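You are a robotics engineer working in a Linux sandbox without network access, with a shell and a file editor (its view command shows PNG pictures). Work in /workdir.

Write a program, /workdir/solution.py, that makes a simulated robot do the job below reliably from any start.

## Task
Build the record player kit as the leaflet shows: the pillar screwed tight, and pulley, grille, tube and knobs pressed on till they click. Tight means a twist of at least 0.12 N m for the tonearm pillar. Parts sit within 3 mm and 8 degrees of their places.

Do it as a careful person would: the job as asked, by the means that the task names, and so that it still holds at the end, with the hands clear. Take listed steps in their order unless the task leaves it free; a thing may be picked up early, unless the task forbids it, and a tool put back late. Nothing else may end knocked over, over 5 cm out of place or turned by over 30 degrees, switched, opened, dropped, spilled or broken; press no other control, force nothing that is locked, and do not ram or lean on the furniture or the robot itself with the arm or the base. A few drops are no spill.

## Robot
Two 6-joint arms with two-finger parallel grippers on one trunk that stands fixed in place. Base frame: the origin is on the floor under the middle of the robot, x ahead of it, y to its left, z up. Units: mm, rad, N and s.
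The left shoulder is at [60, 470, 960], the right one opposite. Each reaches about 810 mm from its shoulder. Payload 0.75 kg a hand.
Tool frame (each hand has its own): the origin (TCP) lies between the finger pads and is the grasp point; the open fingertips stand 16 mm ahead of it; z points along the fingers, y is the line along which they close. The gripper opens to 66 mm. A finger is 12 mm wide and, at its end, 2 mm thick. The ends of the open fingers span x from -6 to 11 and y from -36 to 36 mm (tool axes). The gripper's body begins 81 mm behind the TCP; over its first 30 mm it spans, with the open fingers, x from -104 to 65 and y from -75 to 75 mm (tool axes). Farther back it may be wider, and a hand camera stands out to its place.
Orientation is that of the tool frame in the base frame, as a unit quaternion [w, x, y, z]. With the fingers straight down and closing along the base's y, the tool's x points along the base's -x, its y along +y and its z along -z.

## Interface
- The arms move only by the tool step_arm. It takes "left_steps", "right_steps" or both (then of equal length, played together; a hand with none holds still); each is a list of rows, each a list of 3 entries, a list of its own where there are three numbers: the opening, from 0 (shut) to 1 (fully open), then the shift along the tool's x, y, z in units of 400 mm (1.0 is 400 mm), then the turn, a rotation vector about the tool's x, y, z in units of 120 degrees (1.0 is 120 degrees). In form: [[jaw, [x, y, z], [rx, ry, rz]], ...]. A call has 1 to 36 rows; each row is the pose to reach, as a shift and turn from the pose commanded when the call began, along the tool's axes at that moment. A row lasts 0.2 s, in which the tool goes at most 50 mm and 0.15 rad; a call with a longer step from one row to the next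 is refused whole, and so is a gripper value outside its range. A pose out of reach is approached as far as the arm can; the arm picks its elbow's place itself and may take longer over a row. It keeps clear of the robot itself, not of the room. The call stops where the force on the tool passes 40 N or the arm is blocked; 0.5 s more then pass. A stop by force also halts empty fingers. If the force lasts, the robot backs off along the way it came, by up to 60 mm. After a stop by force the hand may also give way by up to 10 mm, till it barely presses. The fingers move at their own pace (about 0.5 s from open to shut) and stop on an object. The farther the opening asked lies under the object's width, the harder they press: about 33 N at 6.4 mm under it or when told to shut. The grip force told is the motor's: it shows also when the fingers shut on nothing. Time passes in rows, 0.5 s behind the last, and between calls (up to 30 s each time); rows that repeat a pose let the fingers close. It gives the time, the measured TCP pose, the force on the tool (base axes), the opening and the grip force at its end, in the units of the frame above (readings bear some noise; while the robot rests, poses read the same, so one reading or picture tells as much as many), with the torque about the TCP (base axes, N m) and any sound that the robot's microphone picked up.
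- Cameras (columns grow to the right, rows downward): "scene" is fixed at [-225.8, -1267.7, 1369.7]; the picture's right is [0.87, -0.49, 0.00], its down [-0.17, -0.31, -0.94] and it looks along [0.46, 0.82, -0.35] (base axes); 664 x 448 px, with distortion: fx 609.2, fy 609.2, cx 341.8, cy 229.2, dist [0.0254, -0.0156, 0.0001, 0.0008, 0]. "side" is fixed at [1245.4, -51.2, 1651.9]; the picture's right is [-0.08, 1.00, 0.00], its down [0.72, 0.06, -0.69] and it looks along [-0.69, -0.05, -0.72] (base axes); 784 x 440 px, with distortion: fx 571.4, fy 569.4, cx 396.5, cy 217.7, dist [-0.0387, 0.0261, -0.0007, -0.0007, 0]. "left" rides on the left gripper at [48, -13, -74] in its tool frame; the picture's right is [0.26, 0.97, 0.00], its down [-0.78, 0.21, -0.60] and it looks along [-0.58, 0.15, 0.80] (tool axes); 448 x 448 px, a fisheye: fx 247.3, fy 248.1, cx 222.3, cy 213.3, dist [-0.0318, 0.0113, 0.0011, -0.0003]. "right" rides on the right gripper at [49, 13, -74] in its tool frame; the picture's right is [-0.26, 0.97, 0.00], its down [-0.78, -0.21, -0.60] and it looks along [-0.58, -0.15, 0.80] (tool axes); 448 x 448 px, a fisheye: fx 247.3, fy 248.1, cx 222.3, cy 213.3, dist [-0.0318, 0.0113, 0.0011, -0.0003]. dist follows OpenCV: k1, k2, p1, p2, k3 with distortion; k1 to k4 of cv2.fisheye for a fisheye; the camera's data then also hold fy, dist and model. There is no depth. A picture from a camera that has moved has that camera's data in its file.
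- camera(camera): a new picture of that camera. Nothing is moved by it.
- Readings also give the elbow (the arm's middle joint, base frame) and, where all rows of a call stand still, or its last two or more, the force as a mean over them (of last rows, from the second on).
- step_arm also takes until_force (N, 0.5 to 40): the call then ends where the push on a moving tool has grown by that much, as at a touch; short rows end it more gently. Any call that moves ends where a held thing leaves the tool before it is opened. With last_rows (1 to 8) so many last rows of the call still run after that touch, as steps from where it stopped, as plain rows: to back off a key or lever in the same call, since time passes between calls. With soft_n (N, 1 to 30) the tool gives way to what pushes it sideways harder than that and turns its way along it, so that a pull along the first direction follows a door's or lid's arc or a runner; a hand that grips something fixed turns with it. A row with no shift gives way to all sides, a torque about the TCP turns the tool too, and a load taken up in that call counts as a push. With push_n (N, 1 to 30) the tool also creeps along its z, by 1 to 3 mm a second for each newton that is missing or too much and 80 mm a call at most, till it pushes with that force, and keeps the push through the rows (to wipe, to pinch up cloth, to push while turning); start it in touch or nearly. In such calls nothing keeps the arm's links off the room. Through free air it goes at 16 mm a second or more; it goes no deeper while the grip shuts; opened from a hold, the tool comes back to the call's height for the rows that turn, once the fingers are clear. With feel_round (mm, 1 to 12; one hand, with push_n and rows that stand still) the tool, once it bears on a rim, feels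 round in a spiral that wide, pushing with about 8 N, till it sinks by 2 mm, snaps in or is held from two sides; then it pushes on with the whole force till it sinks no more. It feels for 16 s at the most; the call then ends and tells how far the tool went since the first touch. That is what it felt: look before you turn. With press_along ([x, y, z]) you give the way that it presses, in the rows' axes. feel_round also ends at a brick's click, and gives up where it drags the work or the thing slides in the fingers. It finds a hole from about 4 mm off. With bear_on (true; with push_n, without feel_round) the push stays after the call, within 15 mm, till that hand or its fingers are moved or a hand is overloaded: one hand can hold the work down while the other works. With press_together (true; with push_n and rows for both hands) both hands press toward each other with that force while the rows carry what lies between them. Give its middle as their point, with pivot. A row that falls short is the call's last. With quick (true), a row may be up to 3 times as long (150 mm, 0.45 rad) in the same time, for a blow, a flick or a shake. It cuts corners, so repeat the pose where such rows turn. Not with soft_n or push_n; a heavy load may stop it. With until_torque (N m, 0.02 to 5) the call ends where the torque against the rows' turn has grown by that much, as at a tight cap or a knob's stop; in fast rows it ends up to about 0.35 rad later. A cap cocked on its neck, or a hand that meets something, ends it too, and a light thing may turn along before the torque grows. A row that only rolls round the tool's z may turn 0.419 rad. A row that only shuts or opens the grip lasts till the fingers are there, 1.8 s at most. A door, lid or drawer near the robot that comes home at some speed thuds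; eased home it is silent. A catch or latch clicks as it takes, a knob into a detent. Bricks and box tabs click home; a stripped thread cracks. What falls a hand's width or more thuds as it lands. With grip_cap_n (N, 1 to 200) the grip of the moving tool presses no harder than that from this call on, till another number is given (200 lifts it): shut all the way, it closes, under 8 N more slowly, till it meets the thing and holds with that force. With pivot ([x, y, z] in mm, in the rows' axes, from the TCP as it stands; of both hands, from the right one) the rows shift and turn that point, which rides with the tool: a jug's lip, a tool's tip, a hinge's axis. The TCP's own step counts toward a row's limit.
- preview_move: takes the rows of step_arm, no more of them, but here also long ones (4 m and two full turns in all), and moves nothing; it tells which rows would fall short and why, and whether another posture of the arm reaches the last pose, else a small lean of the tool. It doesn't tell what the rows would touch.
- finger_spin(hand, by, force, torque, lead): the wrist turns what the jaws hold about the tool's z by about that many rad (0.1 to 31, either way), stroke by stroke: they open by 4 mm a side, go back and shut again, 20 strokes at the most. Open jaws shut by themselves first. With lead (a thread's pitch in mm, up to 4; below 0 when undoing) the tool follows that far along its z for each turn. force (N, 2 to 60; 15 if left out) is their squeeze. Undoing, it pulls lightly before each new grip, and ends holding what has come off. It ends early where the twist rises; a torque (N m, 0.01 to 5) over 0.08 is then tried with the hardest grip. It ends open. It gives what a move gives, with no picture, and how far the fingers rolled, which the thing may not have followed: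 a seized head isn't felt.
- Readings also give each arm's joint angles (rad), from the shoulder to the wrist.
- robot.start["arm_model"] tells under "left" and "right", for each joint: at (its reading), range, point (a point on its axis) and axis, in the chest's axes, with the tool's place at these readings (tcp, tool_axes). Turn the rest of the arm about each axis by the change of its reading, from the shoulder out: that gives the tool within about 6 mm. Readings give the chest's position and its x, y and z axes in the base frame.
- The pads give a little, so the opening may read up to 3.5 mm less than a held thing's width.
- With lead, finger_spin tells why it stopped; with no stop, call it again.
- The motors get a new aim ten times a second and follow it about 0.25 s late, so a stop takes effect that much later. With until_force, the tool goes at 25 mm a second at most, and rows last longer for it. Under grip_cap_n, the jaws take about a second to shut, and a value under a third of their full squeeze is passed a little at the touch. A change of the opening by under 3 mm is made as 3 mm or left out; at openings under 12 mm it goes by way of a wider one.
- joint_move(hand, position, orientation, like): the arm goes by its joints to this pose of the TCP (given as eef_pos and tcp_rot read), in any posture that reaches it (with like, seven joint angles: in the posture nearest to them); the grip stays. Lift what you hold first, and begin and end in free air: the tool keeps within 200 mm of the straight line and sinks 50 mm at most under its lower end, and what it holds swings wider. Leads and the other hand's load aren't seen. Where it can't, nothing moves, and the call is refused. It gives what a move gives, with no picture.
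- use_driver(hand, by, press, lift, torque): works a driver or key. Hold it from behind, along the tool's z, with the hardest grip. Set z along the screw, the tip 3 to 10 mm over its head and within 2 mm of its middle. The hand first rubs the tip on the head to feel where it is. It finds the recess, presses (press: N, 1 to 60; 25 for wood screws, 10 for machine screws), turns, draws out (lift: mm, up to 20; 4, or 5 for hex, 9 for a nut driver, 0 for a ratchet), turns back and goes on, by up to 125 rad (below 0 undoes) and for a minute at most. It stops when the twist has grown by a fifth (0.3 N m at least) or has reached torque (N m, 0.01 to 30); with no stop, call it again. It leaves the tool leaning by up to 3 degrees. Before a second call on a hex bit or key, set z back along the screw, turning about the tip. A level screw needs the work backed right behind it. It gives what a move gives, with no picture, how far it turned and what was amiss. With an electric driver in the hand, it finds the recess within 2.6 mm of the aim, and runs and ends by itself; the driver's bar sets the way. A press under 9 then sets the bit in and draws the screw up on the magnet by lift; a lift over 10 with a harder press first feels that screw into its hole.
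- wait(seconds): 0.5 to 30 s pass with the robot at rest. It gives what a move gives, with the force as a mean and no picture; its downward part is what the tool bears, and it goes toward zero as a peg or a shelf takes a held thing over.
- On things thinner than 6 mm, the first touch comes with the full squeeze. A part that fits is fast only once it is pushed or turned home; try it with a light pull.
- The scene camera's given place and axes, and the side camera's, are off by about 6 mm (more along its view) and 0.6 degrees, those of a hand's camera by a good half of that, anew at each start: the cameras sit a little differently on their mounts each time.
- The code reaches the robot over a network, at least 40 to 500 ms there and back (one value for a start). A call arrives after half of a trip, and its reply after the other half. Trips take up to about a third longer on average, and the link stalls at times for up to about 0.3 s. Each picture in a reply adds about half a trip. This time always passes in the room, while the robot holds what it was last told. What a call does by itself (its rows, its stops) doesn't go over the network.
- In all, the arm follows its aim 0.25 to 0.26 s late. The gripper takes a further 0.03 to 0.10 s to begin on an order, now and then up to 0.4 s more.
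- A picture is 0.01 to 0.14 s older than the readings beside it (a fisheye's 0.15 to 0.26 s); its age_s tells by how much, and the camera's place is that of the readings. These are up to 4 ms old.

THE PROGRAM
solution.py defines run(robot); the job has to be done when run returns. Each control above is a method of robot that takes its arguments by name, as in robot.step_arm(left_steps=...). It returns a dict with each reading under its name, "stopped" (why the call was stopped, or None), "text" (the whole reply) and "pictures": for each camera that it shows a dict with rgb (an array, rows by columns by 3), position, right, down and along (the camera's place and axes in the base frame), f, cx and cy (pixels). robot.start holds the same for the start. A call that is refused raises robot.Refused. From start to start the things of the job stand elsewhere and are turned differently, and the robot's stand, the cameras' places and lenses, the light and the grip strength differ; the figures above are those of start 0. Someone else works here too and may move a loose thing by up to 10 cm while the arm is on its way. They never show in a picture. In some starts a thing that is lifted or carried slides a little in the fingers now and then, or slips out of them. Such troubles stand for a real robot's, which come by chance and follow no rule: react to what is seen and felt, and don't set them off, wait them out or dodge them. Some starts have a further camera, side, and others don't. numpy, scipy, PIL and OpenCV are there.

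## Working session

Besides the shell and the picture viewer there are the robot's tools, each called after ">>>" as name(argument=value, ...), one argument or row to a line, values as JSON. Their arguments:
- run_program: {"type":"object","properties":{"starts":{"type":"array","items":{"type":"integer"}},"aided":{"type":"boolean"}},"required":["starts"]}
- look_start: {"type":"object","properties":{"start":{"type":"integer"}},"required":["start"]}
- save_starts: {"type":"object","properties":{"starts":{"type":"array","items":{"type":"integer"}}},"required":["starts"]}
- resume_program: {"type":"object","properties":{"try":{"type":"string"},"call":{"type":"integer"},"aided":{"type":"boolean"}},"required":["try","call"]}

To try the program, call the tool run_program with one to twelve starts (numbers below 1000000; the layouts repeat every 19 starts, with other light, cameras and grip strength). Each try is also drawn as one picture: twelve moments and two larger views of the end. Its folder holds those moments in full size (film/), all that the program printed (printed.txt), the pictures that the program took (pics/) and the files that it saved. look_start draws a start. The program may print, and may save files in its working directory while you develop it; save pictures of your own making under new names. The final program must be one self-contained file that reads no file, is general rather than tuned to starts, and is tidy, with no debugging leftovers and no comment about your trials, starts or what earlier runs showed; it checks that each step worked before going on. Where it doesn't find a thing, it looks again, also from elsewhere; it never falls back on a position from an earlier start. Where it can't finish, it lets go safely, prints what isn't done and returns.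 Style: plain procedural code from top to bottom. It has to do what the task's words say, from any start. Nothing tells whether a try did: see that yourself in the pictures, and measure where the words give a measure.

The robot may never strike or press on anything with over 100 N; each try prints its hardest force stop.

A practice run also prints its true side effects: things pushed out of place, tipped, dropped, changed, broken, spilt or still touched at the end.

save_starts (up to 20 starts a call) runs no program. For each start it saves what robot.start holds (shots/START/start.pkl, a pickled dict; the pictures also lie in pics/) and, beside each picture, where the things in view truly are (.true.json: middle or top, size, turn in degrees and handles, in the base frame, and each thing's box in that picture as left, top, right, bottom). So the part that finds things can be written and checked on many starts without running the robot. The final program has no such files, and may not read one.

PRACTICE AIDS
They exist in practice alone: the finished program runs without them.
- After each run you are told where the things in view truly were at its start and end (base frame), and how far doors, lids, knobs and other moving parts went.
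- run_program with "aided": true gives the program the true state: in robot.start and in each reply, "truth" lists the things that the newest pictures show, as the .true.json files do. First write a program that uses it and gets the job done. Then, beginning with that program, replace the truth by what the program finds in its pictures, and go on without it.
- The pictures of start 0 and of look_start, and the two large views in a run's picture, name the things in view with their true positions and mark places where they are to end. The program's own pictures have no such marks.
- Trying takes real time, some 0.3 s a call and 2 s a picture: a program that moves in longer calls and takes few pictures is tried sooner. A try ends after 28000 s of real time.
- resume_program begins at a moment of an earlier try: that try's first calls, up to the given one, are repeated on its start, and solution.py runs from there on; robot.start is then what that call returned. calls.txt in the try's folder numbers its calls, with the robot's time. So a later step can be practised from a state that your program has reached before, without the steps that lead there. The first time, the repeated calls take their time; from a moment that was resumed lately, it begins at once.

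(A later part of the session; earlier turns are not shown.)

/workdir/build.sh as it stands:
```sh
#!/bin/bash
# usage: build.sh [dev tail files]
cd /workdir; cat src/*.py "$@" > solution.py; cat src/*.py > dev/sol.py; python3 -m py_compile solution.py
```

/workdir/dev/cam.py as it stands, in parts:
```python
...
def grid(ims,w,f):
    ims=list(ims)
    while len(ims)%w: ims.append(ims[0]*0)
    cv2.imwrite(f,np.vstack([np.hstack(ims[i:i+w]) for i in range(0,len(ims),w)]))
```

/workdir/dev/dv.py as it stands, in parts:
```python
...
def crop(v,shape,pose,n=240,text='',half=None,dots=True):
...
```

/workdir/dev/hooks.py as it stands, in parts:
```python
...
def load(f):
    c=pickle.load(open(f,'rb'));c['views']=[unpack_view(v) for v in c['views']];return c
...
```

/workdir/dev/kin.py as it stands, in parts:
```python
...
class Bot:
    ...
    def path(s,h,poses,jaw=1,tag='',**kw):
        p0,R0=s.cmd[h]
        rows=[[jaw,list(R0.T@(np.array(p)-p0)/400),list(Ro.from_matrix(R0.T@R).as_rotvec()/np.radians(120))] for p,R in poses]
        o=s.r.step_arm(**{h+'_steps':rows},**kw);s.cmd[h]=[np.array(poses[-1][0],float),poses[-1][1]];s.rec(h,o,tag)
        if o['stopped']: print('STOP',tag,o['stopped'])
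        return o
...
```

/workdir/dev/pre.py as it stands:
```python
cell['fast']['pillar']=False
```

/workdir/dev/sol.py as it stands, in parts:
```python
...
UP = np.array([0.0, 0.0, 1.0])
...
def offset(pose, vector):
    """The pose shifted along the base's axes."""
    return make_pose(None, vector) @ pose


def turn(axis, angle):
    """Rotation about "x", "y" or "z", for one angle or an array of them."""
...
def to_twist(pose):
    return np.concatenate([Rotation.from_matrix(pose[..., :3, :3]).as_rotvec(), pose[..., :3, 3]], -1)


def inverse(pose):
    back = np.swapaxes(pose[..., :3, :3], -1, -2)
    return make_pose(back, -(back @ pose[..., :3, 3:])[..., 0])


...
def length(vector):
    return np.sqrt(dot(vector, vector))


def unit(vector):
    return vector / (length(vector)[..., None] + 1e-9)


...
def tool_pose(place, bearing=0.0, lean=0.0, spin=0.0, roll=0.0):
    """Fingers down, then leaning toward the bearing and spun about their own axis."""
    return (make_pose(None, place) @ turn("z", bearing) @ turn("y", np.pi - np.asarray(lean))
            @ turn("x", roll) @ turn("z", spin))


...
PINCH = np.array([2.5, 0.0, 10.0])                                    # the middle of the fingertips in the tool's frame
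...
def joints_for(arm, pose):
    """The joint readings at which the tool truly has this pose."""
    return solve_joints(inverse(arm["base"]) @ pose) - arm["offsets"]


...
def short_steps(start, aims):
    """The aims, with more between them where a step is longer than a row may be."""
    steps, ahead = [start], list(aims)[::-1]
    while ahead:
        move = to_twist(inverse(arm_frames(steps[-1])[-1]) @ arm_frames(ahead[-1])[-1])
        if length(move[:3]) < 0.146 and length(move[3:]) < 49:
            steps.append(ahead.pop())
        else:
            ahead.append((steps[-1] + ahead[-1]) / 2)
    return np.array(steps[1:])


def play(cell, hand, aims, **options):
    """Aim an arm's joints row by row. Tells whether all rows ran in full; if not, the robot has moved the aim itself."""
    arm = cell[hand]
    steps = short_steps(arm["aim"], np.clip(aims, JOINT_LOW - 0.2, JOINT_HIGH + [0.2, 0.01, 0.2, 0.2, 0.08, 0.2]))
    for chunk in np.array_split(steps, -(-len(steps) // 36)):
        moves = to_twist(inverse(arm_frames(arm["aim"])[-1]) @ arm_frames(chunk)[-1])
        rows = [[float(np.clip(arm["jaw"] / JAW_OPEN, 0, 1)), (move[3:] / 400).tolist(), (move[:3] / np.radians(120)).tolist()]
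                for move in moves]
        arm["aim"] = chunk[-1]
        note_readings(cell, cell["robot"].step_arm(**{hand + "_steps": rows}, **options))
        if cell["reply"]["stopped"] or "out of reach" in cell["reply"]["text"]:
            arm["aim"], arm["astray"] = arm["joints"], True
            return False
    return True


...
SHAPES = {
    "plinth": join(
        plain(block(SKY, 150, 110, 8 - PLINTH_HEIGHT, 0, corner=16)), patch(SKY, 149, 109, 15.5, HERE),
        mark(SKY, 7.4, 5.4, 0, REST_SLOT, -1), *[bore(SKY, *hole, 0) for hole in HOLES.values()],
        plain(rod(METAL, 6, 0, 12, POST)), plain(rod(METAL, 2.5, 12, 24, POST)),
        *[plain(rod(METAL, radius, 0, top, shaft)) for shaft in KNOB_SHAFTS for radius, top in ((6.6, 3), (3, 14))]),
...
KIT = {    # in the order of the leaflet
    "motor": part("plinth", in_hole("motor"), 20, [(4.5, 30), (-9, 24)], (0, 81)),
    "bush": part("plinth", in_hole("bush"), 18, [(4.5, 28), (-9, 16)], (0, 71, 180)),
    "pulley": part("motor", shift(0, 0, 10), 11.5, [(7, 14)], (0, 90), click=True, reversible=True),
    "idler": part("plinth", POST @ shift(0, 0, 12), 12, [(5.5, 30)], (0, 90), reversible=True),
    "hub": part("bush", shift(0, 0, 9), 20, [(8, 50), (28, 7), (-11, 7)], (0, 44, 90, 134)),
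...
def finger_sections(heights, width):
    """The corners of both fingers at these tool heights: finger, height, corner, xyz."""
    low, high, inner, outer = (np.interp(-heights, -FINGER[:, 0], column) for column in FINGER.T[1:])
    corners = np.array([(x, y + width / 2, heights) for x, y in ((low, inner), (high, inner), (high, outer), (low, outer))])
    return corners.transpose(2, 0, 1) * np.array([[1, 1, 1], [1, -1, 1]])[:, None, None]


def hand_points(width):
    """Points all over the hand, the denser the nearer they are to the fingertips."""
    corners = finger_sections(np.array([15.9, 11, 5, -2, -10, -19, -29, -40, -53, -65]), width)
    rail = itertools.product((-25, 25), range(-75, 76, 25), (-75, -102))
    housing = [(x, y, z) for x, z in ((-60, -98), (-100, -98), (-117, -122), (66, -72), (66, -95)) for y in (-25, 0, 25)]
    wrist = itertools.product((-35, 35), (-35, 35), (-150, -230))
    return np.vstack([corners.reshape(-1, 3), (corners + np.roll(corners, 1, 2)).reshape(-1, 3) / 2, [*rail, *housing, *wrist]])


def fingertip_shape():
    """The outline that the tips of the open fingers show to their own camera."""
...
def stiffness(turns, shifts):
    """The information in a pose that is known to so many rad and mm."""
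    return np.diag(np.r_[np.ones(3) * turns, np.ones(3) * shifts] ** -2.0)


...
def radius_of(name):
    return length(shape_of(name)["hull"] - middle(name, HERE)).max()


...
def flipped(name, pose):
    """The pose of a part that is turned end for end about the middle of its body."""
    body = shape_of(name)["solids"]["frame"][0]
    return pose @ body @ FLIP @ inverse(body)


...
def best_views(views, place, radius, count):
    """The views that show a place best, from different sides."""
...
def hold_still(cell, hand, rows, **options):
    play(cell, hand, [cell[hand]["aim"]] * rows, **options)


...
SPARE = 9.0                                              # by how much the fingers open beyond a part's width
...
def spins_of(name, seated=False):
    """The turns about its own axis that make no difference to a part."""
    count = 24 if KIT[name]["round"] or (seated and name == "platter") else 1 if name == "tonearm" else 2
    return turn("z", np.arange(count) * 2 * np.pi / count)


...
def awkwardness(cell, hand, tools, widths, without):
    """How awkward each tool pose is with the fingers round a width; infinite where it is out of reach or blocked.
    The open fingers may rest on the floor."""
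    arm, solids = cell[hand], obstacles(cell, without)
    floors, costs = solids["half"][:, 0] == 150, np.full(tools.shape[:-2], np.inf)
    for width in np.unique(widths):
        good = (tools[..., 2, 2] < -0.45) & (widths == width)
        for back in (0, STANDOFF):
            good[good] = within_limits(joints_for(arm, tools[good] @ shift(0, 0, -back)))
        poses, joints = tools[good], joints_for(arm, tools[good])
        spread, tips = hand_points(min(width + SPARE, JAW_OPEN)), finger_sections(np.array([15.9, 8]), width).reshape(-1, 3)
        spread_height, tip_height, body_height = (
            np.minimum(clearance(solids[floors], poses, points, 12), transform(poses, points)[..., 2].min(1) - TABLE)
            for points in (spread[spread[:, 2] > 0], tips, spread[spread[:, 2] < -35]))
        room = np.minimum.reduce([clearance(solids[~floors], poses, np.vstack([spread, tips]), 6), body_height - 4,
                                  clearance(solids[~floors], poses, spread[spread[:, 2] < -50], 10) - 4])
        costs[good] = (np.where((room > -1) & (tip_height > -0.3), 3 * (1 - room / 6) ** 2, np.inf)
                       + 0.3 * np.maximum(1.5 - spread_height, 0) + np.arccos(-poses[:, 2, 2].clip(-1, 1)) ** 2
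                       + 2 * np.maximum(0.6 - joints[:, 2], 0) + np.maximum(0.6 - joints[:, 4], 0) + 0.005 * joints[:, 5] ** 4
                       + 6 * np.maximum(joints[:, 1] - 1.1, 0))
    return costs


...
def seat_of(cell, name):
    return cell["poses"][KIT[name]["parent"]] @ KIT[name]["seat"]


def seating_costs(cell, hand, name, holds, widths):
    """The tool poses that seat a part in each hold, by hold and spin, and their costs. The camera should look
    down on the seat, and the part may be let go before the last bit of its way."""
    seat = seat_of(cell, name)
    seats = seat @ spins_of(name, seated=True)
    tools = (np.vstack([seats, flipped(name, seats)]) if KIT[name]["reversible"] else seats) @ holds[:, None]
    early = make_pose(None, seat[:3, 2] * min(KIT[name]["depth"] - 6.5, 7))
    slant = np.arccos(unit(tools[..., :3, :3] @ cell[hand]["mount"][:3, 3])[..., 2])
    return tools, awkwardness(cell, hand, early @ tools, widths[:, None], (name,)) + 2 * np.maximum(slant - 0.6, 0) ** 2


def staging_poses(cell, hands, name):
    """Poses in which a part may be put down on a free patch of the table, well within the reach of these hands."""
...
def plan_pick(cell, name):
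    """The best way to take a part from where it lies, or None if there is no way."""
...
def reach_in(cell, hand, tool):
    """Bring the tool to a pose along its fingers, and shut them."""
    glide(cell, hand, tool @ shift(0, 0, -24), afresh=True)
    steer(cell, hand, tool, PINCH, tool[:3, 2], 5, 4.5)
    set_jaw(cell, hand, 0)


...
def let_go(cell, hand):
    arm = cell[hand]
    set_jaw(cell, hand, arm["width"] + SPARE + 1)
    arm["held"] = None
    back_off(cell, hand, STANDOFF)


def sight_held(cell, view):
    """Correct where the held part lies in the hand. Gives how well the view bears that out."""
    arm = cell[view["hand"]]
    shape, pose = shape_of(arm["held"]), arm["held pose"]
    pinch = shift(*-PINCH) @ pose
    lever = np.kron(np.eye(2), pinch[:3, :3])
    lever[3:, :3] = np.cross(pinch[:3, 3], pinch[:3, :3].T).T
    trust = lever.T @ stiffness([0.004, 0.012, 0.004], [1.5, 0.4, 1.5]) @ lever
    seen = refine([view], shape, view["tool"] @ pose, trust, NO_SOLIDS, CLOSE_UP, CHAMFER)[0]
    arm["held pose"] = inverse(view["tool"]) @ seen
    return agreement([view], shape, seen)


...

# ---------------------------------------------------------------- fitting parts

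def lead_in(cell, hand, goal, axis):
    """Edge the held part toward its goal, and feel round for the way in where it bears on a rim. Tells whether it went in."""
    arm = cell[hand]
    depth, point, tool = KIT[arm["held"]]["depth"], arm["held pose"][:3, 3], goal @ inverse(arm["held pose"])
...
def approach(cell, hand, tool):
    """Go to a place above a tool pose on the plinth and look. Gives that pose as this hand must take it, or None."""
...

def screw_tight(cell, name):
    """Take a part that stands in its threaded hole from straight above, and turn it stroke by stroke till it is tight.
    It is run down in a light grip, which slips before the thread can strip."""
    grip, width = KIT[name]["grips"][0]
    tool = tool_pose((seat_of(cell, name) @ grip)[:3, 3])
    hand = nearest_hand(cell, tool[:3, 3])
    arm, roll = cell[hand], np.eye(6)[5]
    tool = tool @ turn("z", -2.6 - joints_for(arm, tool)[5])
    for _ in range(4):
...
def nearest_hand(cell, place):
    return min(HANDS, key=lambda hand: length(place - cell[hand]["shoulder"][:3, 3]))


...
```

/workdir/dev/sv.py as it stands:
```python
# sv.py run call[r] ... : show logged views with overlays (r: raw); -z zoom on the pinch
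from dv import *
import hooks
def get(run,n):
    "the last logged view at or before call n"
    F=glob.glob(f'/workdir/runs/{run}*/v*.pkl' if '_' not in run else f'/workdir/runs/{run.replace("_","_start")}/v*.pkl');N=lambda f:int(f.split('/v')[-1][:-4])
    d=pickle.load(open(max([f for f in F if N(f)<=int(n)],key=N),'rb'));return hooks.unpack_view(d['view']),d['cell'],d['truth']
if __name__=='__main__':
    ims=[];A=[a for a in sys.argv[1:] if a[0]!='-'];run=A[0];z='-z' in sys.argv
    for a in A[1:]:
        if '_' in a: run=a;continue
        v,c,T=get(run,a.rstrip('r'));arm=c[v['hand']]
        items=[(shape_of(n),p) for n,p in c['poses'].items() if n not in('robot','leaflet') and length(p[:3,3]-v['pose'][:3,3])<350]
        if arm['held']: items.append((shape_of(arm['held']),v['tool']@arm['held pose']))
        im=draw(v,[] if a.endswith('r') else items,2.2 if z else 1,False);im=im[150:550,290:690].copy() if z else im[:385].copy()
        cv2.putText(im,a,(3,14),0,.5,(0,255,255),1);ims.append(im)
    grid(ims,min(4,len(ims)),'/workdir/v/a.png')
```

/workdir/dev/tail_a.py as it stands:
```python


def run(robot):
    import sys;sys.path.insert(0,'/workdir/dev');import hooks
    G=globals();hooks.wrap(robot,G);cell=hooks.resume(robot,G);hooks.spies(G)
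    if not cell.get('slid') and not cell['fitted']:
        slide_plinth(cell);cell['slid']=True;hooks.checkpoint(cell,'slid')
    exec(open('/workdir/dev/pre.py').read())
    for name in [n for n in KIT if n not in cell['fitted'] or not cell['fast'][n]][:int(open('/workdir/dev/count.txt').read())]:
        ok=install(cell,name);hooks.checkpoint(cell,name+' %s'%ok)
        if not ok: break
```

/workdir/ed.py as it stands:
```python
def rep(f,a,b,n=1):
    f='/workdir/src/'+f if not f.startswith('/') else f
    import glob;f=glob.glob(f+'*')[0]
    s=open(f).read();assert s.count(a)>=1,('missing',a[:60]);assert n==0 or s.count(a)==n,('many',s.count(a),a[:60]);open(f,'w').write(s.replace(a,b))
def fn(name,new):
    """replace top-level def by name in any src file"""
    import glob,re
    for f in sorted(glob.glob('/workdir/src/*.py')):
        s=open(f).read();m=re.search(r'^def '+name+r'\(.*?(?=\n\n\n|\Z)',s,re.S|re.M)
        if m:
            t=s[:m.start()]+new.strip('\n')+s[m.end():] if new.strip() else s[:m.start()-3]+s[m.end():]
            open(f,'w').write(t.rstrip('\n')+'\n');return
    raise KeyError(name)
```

>>> resume_program(
  try="024_start0",
  call=839,
  aided=true,
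)

```text
start 0: the program ran to its end; ended at 1390 s after 222 calls; force stops 0; side effects: player weight is still touched; player rest is still touched; picture: runs/025_start0/film.png
truly, at the start (base frame, mm): player plinth middle [550.0, 70.0, 772.0], turned -90.0 degrees; brass bearing bush middle [514.0, 237.0, 752.0], turned -27.0 degrees; small motor middle [444.0, 231.0, 755.0], turned -3.0 degrees; rubber idler wheel middle [511.0, -314.0, 751.0], turned -91.0 degrees; drive hub middle [447.0, 339.0, 770.0], turned 48.0 degrees; turntable platter middle [600.0, 380.0, 765.0], turned 0.0 degrees; singles adapter middle [440.0, -333.0, 751.0], turned -90.0 degrees; forked arm rest middle [590.0, -210.0, 782.0], turned -90.0 degrees; tonearm middle [547.0, -145.0, 764.0], turned -90.0 degrees; counterweight middle [519.0, -92.0, 749.0], turned -11.0 degrees; pickup cartridge middle [569.0, -262.0, 758.0], turned -180.0 degrees; small speaker middle [724.0, -314.0, 755.0], turned 152.0 degrees; motor pulley middle [623.0, -220.0, 753.0], turned 31.0 degrees; tonearm pillar middle [690.0, -222.0, 757.0], turned 114.0 degrees; speaker grille middle [590.0, -333.0, 753.0], turned -90.0 degrees; amplifier tube middle [681.0, -156.0, 756.0], turned 51.0 degrees
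truly, at the end (base frame, mm): player plinth middle [293.0, 37.0, 772.0], turned -91.0 degrees; drive hub middle [294.0, 92.0, 800.0], turned -78.0 degrees; turntable platter middle [293.0, 92.0, 812.0], turned 27.0 degrees; singles adapter middle [294.0, 93.0, 822.0], turned -168.0 degrees; forked arm rest middle [262.0, -19.0, 803.0], turned -91.0 degrees; tonearm middle [302.0, -19.0, 833.0], turned -90.0 degrees; counterweight middle [409.0, -22.0, 856.0], turned 87.0 degrees; pickup cartridge middle [569.0, -262.0, 758.0], turned -180.0 degrees; small speaker middle [724.0, -314.0, 755.0], turned 152.0 degrees; tonearm pillar middle [355.0, -19.0, 804.0], turned -104.0 degrees; speaker grille middle [590.0, -333.0, 753.0], turned -90.0 degrees; amplifier tube middle [681.0, -156.0, 757.0], turned 51.0 degrees; ribbed knob middle [396.0, -125.0, 753.0], turned -22.0 degrees; ribbed knob middle [491.0, -380.0, 752.0], turned -5.0 degrees; parts board middle [550.0, -240.0, 751.0], turned -90.0 degrees; parts board middle [550.0, 380.0, 753.0], turned -90.0 degrees
05, 11), (0.1, 13), (0.12, 13), (0.12, 13), (0.08, 11), (0.06, 10), (0.08, 12), (0.12, 8), (0.1, 11), (0.11, 9)] [ -0.   -0.7 -71.   -0.4   2.    3.4]
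[]
  #883 reach_in miss [0.1 0.3 2.3] width 21.9
[(0.1, 9), (0.12, 13), (0.09, 17), (0.06, 14), (0.07, 16), (0.08, 16), (0.1, 15), (0.07, 17), (0.09, 13), (0.21, 18)] [ -0.8  -0.1 159.1  -1.    0.9   2.5]
[]
  #908 reach_in miss [-0.9  0.2  3.5] width 22.1
[(0.16, 13), (0.23, 12)] [-0.3 -0.2 31.2 -2.3 -1.3  3.5]
[(-2.021, 0.29), (-1.988, 0.32), (-1.96, 0.29), (-1.93, 0.32), (-1.9, 0.3), (-1.87, 0.33), (-1.841, 0.33), (-1.81, 0.29), (-1.782, 0.3), (-1.751, 0.21), (-1.715, 0.26), (-1.688, 0.21), (-1.661, 0.35), (-1.636, 0.38)]
  #936 inspect 3 views 0.11 at [55.2 62.3 22.9] err [ 0.4 -0.3  0.2] TRUE [54.9 63.  24. ] tilt 0
== pillar True: call 935, clock 1242, cpu 4, real 290
  #936 plan_pick tonearm right w22 pitch 15 cost 0.7+0.2
  #949 reach_in miss [ 0.9 -0.2  2.8] width 20.8
  #953 held 0.30 moved [-0.7 -1.  -2.7] w 20.8 tilt 1/1
  #957 held 0.30 moved [-0.2  0.3 -0.6] w 20.8 tilt 1/1
entry [ 0.8 -0.  -5.7] [-0.1, 1.6, 1.2]
left [ 0.6 -0.1 -0.2] [-3.3, -4.5, 7.0]
  #982 inspect 3 views 0.40 at [55.   9.  51.3] err [0.  0.3 0.9] TRUE [55.9  9.  52. ] tilt 0
== tonearm True: call 981, clock 1296, cpu 6, real 367
  #982 plan_pick counterweight right w24 pitch 38 cost 0.5+0.9
  #992 reach_in miss [-1.   0.3  0.5] width 22.8
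  #996 held 0.17 moved [-0.4  0.7  0.5] w 22.8 tilt 90/96
  #1000 held 0.10 moved [-0.3  0.   0.1] w 22.8 tilt 92/98
entry [24.4 -8.4 13.7] [19.1, 3.7, 25.2]
  #1011 the right went: [-9.2, 3.9, 9.4] | row 2 (right hand): SANK
felt [16.  -4.4 23.7] [0.8, -2.2, 1.2]
  #1016 held 0.11 moved [-0.3 -0.   0. ] w 22.8 tilt 92/98
entry [15.4 -4.6 11.7] [16.3, 0.9, 28.8]
  #1029 the right went: [-11.1, 0.9, 15.1]
felt [ 6.6 -5.8 29.1] [1.0, -1.4, -0.3]
  #1034 held 0.13 moved [-0.2 -0.   0.1] w 22.8 tilt 93/98
entry [16.4  2.  27.5] [3.6, -1.8, 29.2]
  #1038 the right went: [-10.5, -7.7, 7.9]
felt [ 6.2 -8.8 37.6] [0.1, -2.5, 0.9]
  #1043 held 0.12 moved [-0.2 -0.   0. ] w 22.8 tilt 93/98
entry [16.8  5.6 29.5] [3.5, -1.0, 29.6]
  #1047 the right went: [-9.2, -8.4, 8.7] | row 2 (right hand): SANK
felt [ 5.  -4.2 38.8] [1.5, 1.5, 0.2]
  #1052 held 0.13 moved [-0.1 -0.   0. ] w 22.6 tilt 93/98
entry [ 8.8  4.5 20.7] [6.0, 0.7, 33.9]
  #1060 the right went: [-7.9, -7.4, 0.7] | row 2 (right hand): SANK
felt [ 0.8 -3.8 21. ] [1.4, 3.0, 1.0]
== counterweight False: call 1061, clock 1390, cpu 8, real 762
```

```bash
cd /workdir && grep -E "^#(90[7-9]|91[0-4]) " runs/025_start0/trace.txt | sed 's/.*F /F /' | tr '\n' ' '; cd dev; export OMP_NUM_THREADS=1; python3 - <<'EOF'
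from sv import *
ims=[]
for n in (985,996,1000):
    v,c,T=get('025_0',n);a=c['right'];p=v['tool']@a['held pose'] if a['held'] else c['poses']['counterweight']
    print(n,v['tool'][:3,2],v['tool'][:3,0],[t for t in T.values() if 'counter' in t['name']])
    ims+=[crop(v,SHAPES['counterweight'],p,200),crop(v,SHAPES['counterweight'],p,200,dots=False)]
F=sorted(glob.glob('/workdir/runs/025_start0/film/*'))
im=cv2.resize(cv2.imread(F[-1])[120:320,170:490],None,fx=2,fy=2)
cv2.imwrite('/workdir/v/a.png',np.hstack([np.vstack([np.hstack(ims[::2]),np.hstack(ims[1::2])]),im]))
EOF
```

```text
F [1.0, -0.2, 1.3] w 33.1 F [1.4, 1.8, 2.4] w 22.1 F [1.5, -0.5, 1.8] w 21.8 F [-0.4, 1.1, 0.9] w 22.2 F [1.8, 2.5, 1.7] w 21.6 F [-0.3, -0.6, 1.5] w 21.6 F [-0.5, -0.2, 1.5] w 21.6 F [0.2, 0.3, 0.4] w 21.6 985 [ 0.6 -0.  -0.8] [-0.8  0.  -0.6] [{'name': 'counterweight', 'centre': [518.0, -94.0, 749.0], 'size': [24.0, 18.0, 24.0], 'yaw': -10.0, 'tilt': 90, 'foot_top_z': [740.0, 758.0]}]
996 [ 0.8 -0.  -0.6] [0.6 0.  0.8] [{'name': 'counterweight', 'centre': [384.0, -76.0, 830.0], 'size': [24.0, 18.0, 24.0], 'yaw': 89.0, 'tilt': 96, 'foot_top_z': [817.0, 843.0]}]
1000 [ 0.8 -0.  -0.6] [ 0.6 -0.   0.8] [{'name': 'counterweight', 'centre': [439.0, -18.0, 860.0], 'size': [24.0, 18.0, 24.0], 'yaw': 70.0, 'tilt': 98, 'foot_top_z': [846.0, 874.0]}]
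```

View /workdir/v/a.png

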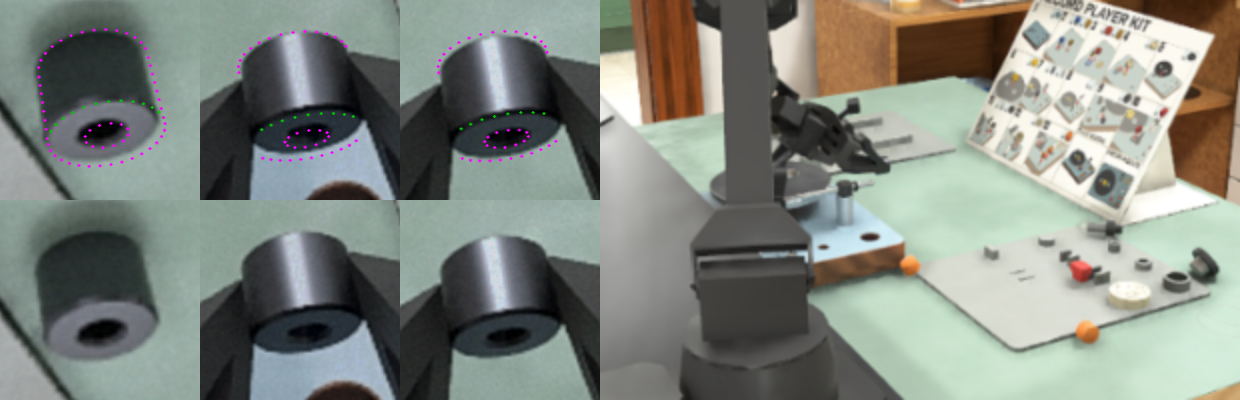

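```bash
cd /workdir && cat > /tmp/e8.py <<'EOF'
import sys;sys.path.insert(0,'/workdir')
from ed import *
fn('hand_points','''
def hand_points(width):
    """Points all over the hand, the denser the nearer they are to the fingertips."""
    corners = finger_sections(np.array([15.9, 11, 5, -2, -10, -19, -29, -40, -53, -65]), width)
    rail = itertools.product((-25, 25), range(-75, 76, 15), (-75, -102))
    housing = [(x, y, z) for y in range(-26, 27, 13)
               for x, z in ((-45, -98), (-64, -98), (-82, -98), (-100, -98), (-109, -110), (-117, -122), (46, -72), (66, -72), (66, -95))]
    wrist = itertools.product((-35, 35), (-35, 35), (-150, -230))
    return np.vstack([corners.reshape(-1, 3), (corners + np.roll(corners, 1, 2)).reshape(-1, 3) / 2, [*rail, *housing, *wrist]])
''')
fn('seating_costs','''
def seating_costs(cell, hand, name, holds, widths):
    """The tool poses that seat a part in each hold, by hold and spin, and their costs. The camera should look
    along the way in, and the part may be let go before the last bit of that way."""
    seat, kit = seat_of(cell, name), KIT[name]
    seats, outward = seat @ spins_of(name, seated=True), seat[:3, 2]
    tools = (np.vstack([seats, flipped(name, seats)]) if kit["reversible"] else seats) @ holds[:, None]
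    stations = [min(kit["depth"] - 6.5, 7)] if outward[2] > 0.5 else [0, 25, 50]
    costs = np.max([awkwardness(cell, hand, offset(tools, gap * outward), widths[:, None], (name,)) for gap in stations], 0)
    slant = np.arccos(unit(tools[..., :3, :3] @ cell[hand]["mount"][:3, 3]) @ outward)
    return tools, costs + (2 if outward[2] > 0.5 else 0.3) * np.maximum(slant - 0.6, 0) ** 2
''')
rep('70','''    trust = lever.T @ stiffness([0.004, 0.012, 0.004], [1.5, 0.4, 1.5]) @ lever''','''    broadside = length(np.cross(unit(arm["mount"][:3, 3] - PINCH), pose[:3, 2]))
    swing = 0.01 + 0.1 * broadside ** 4 + 0.03 * (radius_of(arm["held"]) > 28)
    trust = lever.T @ stiffness([0.004, swing, 0.004], [1.5, 0.4, 1.5]) @ lever''')
rep('70','''"""Correct where the held part lies in the hand. Gives how well the view bears that out."""''','''"""Correct where the held part lies in the hand; the tilt of a short part shows only from its side.
    Gives how well the view bears that out."""''')
rep('10','''        if length(move[:3]) < 0.146 and length(move[3:]) < 49:''','''        if length(move[:3]) < (0.146 if np.abs(np.delete(move, 2)).max() > 1e-9 else 0.41) and length(move[3:]) < 49:''')
rep('10','''(move[3:] / 400).tolist(), (move[:3] / np.radians(120)).tolist()]
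                for move in moves]''','''(move[3:] / 400).tolist(), (move[:3] / np.radians(120)).tolist()]
                for move in moves.round(8)]''')
fn('screw_tight','''
def roll(cell, hand, angle):
    """Turn the tool about its fingers. Gives the twist that it then meets."""
    arm = cell[hand]
    play(cell, hand, np.linspace(arm["aim"], arm["aim"] + angle * np.eye(6)[5], int(abs(angle) / 0.4) + 2)[1:])
    return arm["twist"]


def screw_tight(cell, name):
    """Take a part that stands in its threaded hole from straight above, and turn it stroke by stroke. It is run down
    in a light grip, which slips harmlessly, and tried in a hard one. It is tight when it resists twice in a row."""
    grip, width = KIT[name]["grips"][0]
    tool = tool_pose((seat_of(cell, name) @ grip)[:3, 3] + 3 * UP)
    hand = nearest_hand(cell, tool[:3, 3])
    arm, twists = cell[hand], [0, 0]
    tool = approach(cell, hand, tool @ turn("z", -2.6 - joints_for(arm, tool)[5]))
    if tool is None:
        return
    while len(twists) < 10 and min(twists[-2:]) < TIGHT:
        arm["jaw"] = width + SPARE
        hold_still(cell, hand, 2, grip_cap_n=18)
        roll(cell, hand, -2.8 - arm["joints"][5])
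        reach_in(cell, hand, tool)
        roll(cell, hand, 4.7)
        hold_still(cell, hand, 2, grip_cap_n=200)
        tries = [roll(cell, hand, 0.06) for _ in range(6) if arm["twist"] < 0.45]
        twists.append(np.median(tries[-3:] + [arm["twist"]]))
        print(tries, to_twist(inverse(tool) @ arm["tool"])[3:])
    cell["fast"][name] = min(twists[-2:]) >= TIGHT
    let_go(cell, hand)
''')
rep('70','''# ---------------------------------------------------------------- fitting parts
''','''# ---------------------------------------------------------------- fitting parts

TIGHT = 0.21    # N m as read: the twist that is asked for and the wrist's own friction

''')
EOF
python3 /tmp/e8.py && ./build.sh dev/tail_a.py && echo 9 > dev/count.txt; echo "" > dev/pre.py; cd dev; export OMP_NUM_THREADS=1; python3 - <<'EOF'
from sv import *
c=hooks.load('/workdir/runs/025_start0/ck981.pkl');t=time.time()
r=plan_pick(c,'counterweight');print(time.time()-t,r['hand'],r['tool'][:3,2],r['pick'],r['left'],np.degrees(np.arccos(-r['hold'][2,2])))
T,C=seating_costs(c,r['hand'],'counterweight',r['hold'][None],np.array([24]));print(T[0,C.argmin()],C.min())
EOF
```

```text
0.5298120975494385 right [ 0.   0.7 -0.7] 1.0535077999242168 2.2539714875355834 44.999999999999986
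[[ -0.7   0.    0.7 376.8]
 [ -0.    1.   -0.  -18.2]
 [ -0.7  -0.   -0.7 841.7]
 [  0.    0.    0.    1. ]] 2.2539714875355834
```

```bash
cd /workdir && python3 - <<'EOF'
from ed import *
rep('60','spread[spread[:, 2] < -50], 10) - 4])','spread[spread[:, 2] < -60], 14) - 8])')
EOF
./build.sh dev/tail_a.py
```

```text
(no output)
```

>>> resume_program(
  try="025_start0",
  call=981,
  aided=true,
)

```text
start 0: the program ran to its end; ended at 1482 s after 145 calls; force stops 0; side effects: none; picture: runs/026_start0/film.png
truly, at the start (base frame, mm): player plinth middle [550.0, 70.0, 772.0], turned -90.0 degrees; brass bearing bush middle [514.0, 237.0, 752.0], turned -27.0 degrees; small motor middle [444.0, 231.0, 755.0], turned -3.0 degrees; rubber idler wheel middle [511.0, -314.0, 751.0], turned -91.0 degrees; drive hub middle [447.0, 339.0, 770.0], turned 48.0 degrees; turntable platter middle [600.0, 380.0, 765.0], turned 0.0 degrees; singles adapter middle [440.0, -333.0, 751.0], turned -90.0 degrees; forked arm rest middle [590.0, -210.0, 782.0], turned -90.0 degrees; tonearm middle [547.0, -145.0, 764.0], turned -90.0 degrees; counterweight middle [519.0, -92.0, 749.0], turned -11.0 degrees; pickup cartridge middle [569.0, -262.0, 758.0], turned -180.0 degrees; small speaker middle [724.0, -314.0, 755.0], turned 152.0 degrees; motor pulley middle [623.0, -220.0, 753.0], turned 31.0 degrees; tonearm pillar middle [690.0, -222.0, 757.0], turned 114.0 degrees; speaker grille middle [590.0, -333.0, 753.0], turned -90.0 degrees; amplifier tube middle [681.0, -156.0, 756.0], turned 51.0 degrees
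truly, at the end (base frame, mm): player plinth middle [293.0, 36.0, 772.0], turned -91.0 degrees; drive hub middle [294.0, 92.0, 800.0], turned -79.0 degrees; turntable platter middle [293.0, 91.0, 812.0], turned 27.0 degrees; singles adapter middle [294.0, 92.0, 822.0], turned -168.0 degrees; forked arm rest middle [264.0, -17.0, 802.0], turned -87.0 degrees; tonearm middle [297.0, -10.0, 831.0], turned 100.0 degrees; counterweight middle [516.0, 57.0, 749.0], turned -146.0 degrees; pickup cartridge middle [215.0, -22.0, 830.0], turned 101.0 degrees; small speaker middle [724.0, -314.0, 755.0], turned 152.0 degrees; tonearm pillar middle [354.0, -20.0, 804.0], turned -104.0 degrees; speaker grille middle [590.0, -333.0, 753.0], turned -90.0 degrees; amplifier tube middle [681.0, -156.0, 757.0], turned 51.0 degrees; ribbed knob middle [396.0, -125.0, 753.0], turned -22.0 degrees; ribbed knob middle [491.0, -380.0, 752.0], turned -5.0 degrees; parts board middle [550.0, 380.0, 753.0], turned -90.0 degrees; parts board middle [550.0, -240.0, 751.0], turned -90.0 degrees
resume /workdir/runs/025_start0/ck981.pkl 981 0.2
  #981 plan_pick counterweight right w24 pitch 45 cost 0.7+2.5
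  #992 reach_in miss [0.1 0.7 1.6] width 22.6
  #996 held 0.28 moved [-0.1 -0.7  0.1] w 22.6 tilt 90/171
  #1000 held 0.24 moved [ 0.1 -0.  -0.4] w 22.6 tilt 91/170
entry [-5.3  0.4 -0.2] [2.8, 6.4, -2.8]
left [ 0.4 -3.1  1.5] [11.9, 9.6, -5.1]
  #1031 inspect 3 views 0.25 at [56.2 88.8 50.5] err [ 1.9 -0.2  2.4] TRUE [55.5 89.  52. ] tilt 173
== counterweight True: call 1030, clock 1356, cpu 6, real 109
  #1031 plan_pick cartridge right w24 pitch 0 cost 0.1+0.0
  #1041 reach_in miss [0.3 0.1 0.7] width 22.8
  #1045 held 0.31 moved [-0.8 -1.  -0.1] w 22.8 tilt 1/1
  #1049 held 0.31 moved [-0.3 -0.  -0.1] w 22.8 tilt 1/1
entry [-0.4  0.9 -2.1] [-0.1, 2.1, 5.6]
  #1059 the right went: [0.2, -3.1, -6.1] | row 2 (right hand): SANK
felt [-0.2 -2.2 -8. ] [0.3, 1.8, 1.2]
left [ 0.1 -1.4 -3.1] [-1.1, -1.4, 5.0]
  #1077 inspect 3 views 0.41 at [ 55.1 -73.8  57.9] err [0.2 4.1 1.8] TRUE [ 55.3 -74.   58. ] tilt 4
pressed 20 [ -3.4  -6.2 -16.5] [-0.1, -0.4, 2.3]
  #1102 inspect 3 views 0.14 at [ 54.9 -75.8  57.1] err [1.8 3.3 3.2] TRUE [ 58.3 -75.   62. ] tilt 74
pressed 20 [ -2.7  -6.  -17.5] [-0.3, 2.1, 1.9]
  #1126 inspect NOT SEEN (3, np.float64(0.04605999547712259)) TRUE [ 59.4 -77.   50. ] tilt 131
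== cartridge False: call 1125, clock 1482, cpu 12, real 355
```

```bash
cd /workdir/dev; export OMP_NUM_THREADS=1; python3 - <<'EOF'
from sv import *
ims=[]
for n in (1031,1034,1045,1049,1071,1074,1077,1080):
    v,c,T=get('026_0',n);a=c['right'];p=c['poses'].get('cartridge') if n>1060 or n==1034 else seat_of(c,'cartridge')
    print(n,[(t['name'][:6],t['centre'],t['tilt'],t['foot_top_z']) for t in T.values() if 'cartr' in t['name'] or t['name']=='tonearm'])
    ims+=[crop(v,SHAPES['cartridge'],p,200,str(n),half=30),crop(v,SHAPES['cartridge'],p,200,dots=False,half=30)]
print([(t['name'],t['size']) for t in T.values()])
grid(ims,8,'/workdir/v/a.png')
EOF
```

```text
1031 [('tonear', [301.0, -16.0, 832.0], 0, [824.0, 840.0]), ('pickup', [569.0, -262.0, 758.0], 0, [746.0, 770.0])]
1034 [('tonear', [301.0, -16.0, 832.0], 0, [824.0, 840.0]), ('pickup', [569.0, -262.0, 758.0], 0, [746.0, 770.0])]
1045 [('tonear', [301.0, -16.0, 832.0], 0, [824.0, 840.0]), ('pickup', [223.0, -6.0, 877.0], 1, [865.0, 889.0])]
1049 [('tonear', [301.0, -16.0, 832.0], 0, [824.0, 840.0]), ('pickup', [220.0, -12.0, 861.0], 1, [848.0, 873.0])]
1071 [('tonear', [301.0, -19.0, 832.0], 0, [824.0, 840.0]), ('pickup', [218.0, -18.0, 838.0], 4, [825.0, 851.0])]
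1074 [('tonear', [301.0, -19.0, 832.0], 0, [824.0, 840.0]), ('pickup', [218.0, -18.0, 838.0], 4, [825.0, 851.0])]
1077 [('tonear', [301.0, -19.0, 832.0], 0, [824.0, 840.0]), ('pickup', [218.0, -18.0, 838.0], 4, [825.0, 851.0])]
1080 [('tonear', [301.0, -19.0, 832.0], 0, [824.0, 840.0]), ('pickup', [218.0, -18.0, 838.0], 4, [825.0, 851.0])]
[('player plinth', [300.0, 220.0, 64.0]), ('brass bearing bush', [28.0, 28.0, 27.0]), ('drive hub', [50.0, 50.0, 60.0]), ('turntable platter', [170.0, 170.0, 10.0]), ('singles adapter', [38.0, 38.0, 11.0]), ('forked arm rest', [18.0, 14.0, 70.0]), ('tonearm', [22.0, 194.0, 16.0]), ('counterweight', [24.0, 18.0, 24.0]), ('pickup cartridge', [18.0, 24.0, 24.0]), ('small speaker', [42.0, 42.0, 23.0]), ('tonearm pillar', [23.0, 23.0, 70.0]), ('speaker grille', [50.0, 50.0, 14.0]), ('amplifier tube', [22.0, 22.0, 65.0]), ('ribbed knob', [23.0, 23.0, 17.0]), ('parts board', [250.0, 300.0, 22.0])]
```

View /workdir/v/a.png

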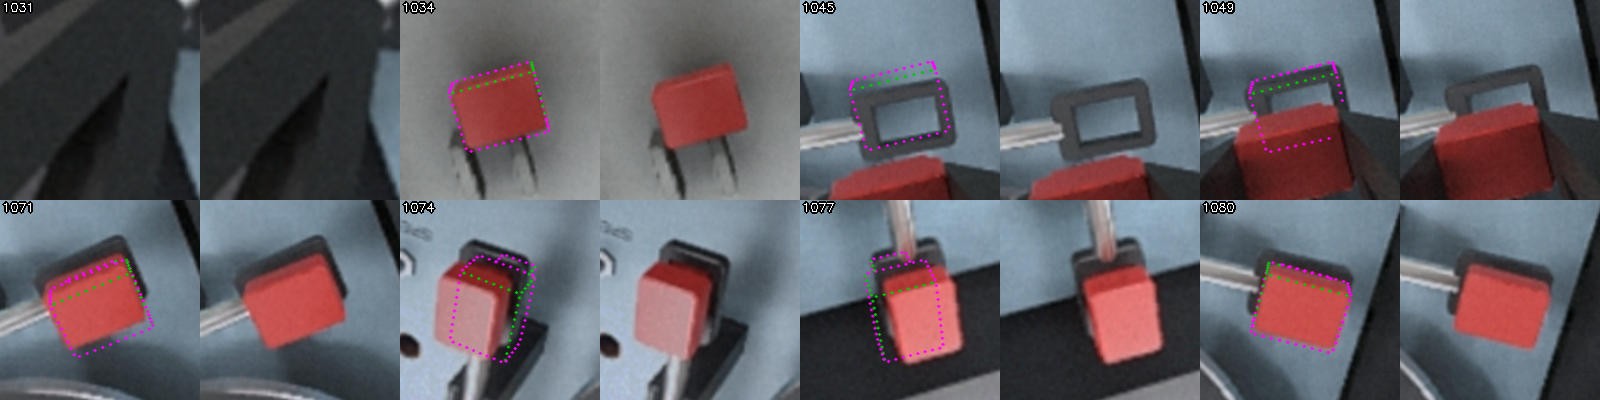

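```bash
cd /workdir/dev; export OMP_NUM_THREADS=1; python3 - <<'EOF'
from sv import *
ims=[]
for s in range(19):
    F=pickle.load(open(f'found{s}.pkl','rb'));p=F['cartridge']
    if p[2,2]<0.6:
        c=hooks.load(f'cell{s}.pkl')
        for v in best_views(c['views'],p[:3,3],20,2)[:2]: ims.append(crop(v,SHAPES['cartridge'],p,170,'%d t%d'%(s,np.degrees(np.arccos(p[2,2]))),half=22))
    if len(ims)>=18: break
grid(ims,9,'/workdir/v/a.png')
EOF
```

```text
(no output)
```

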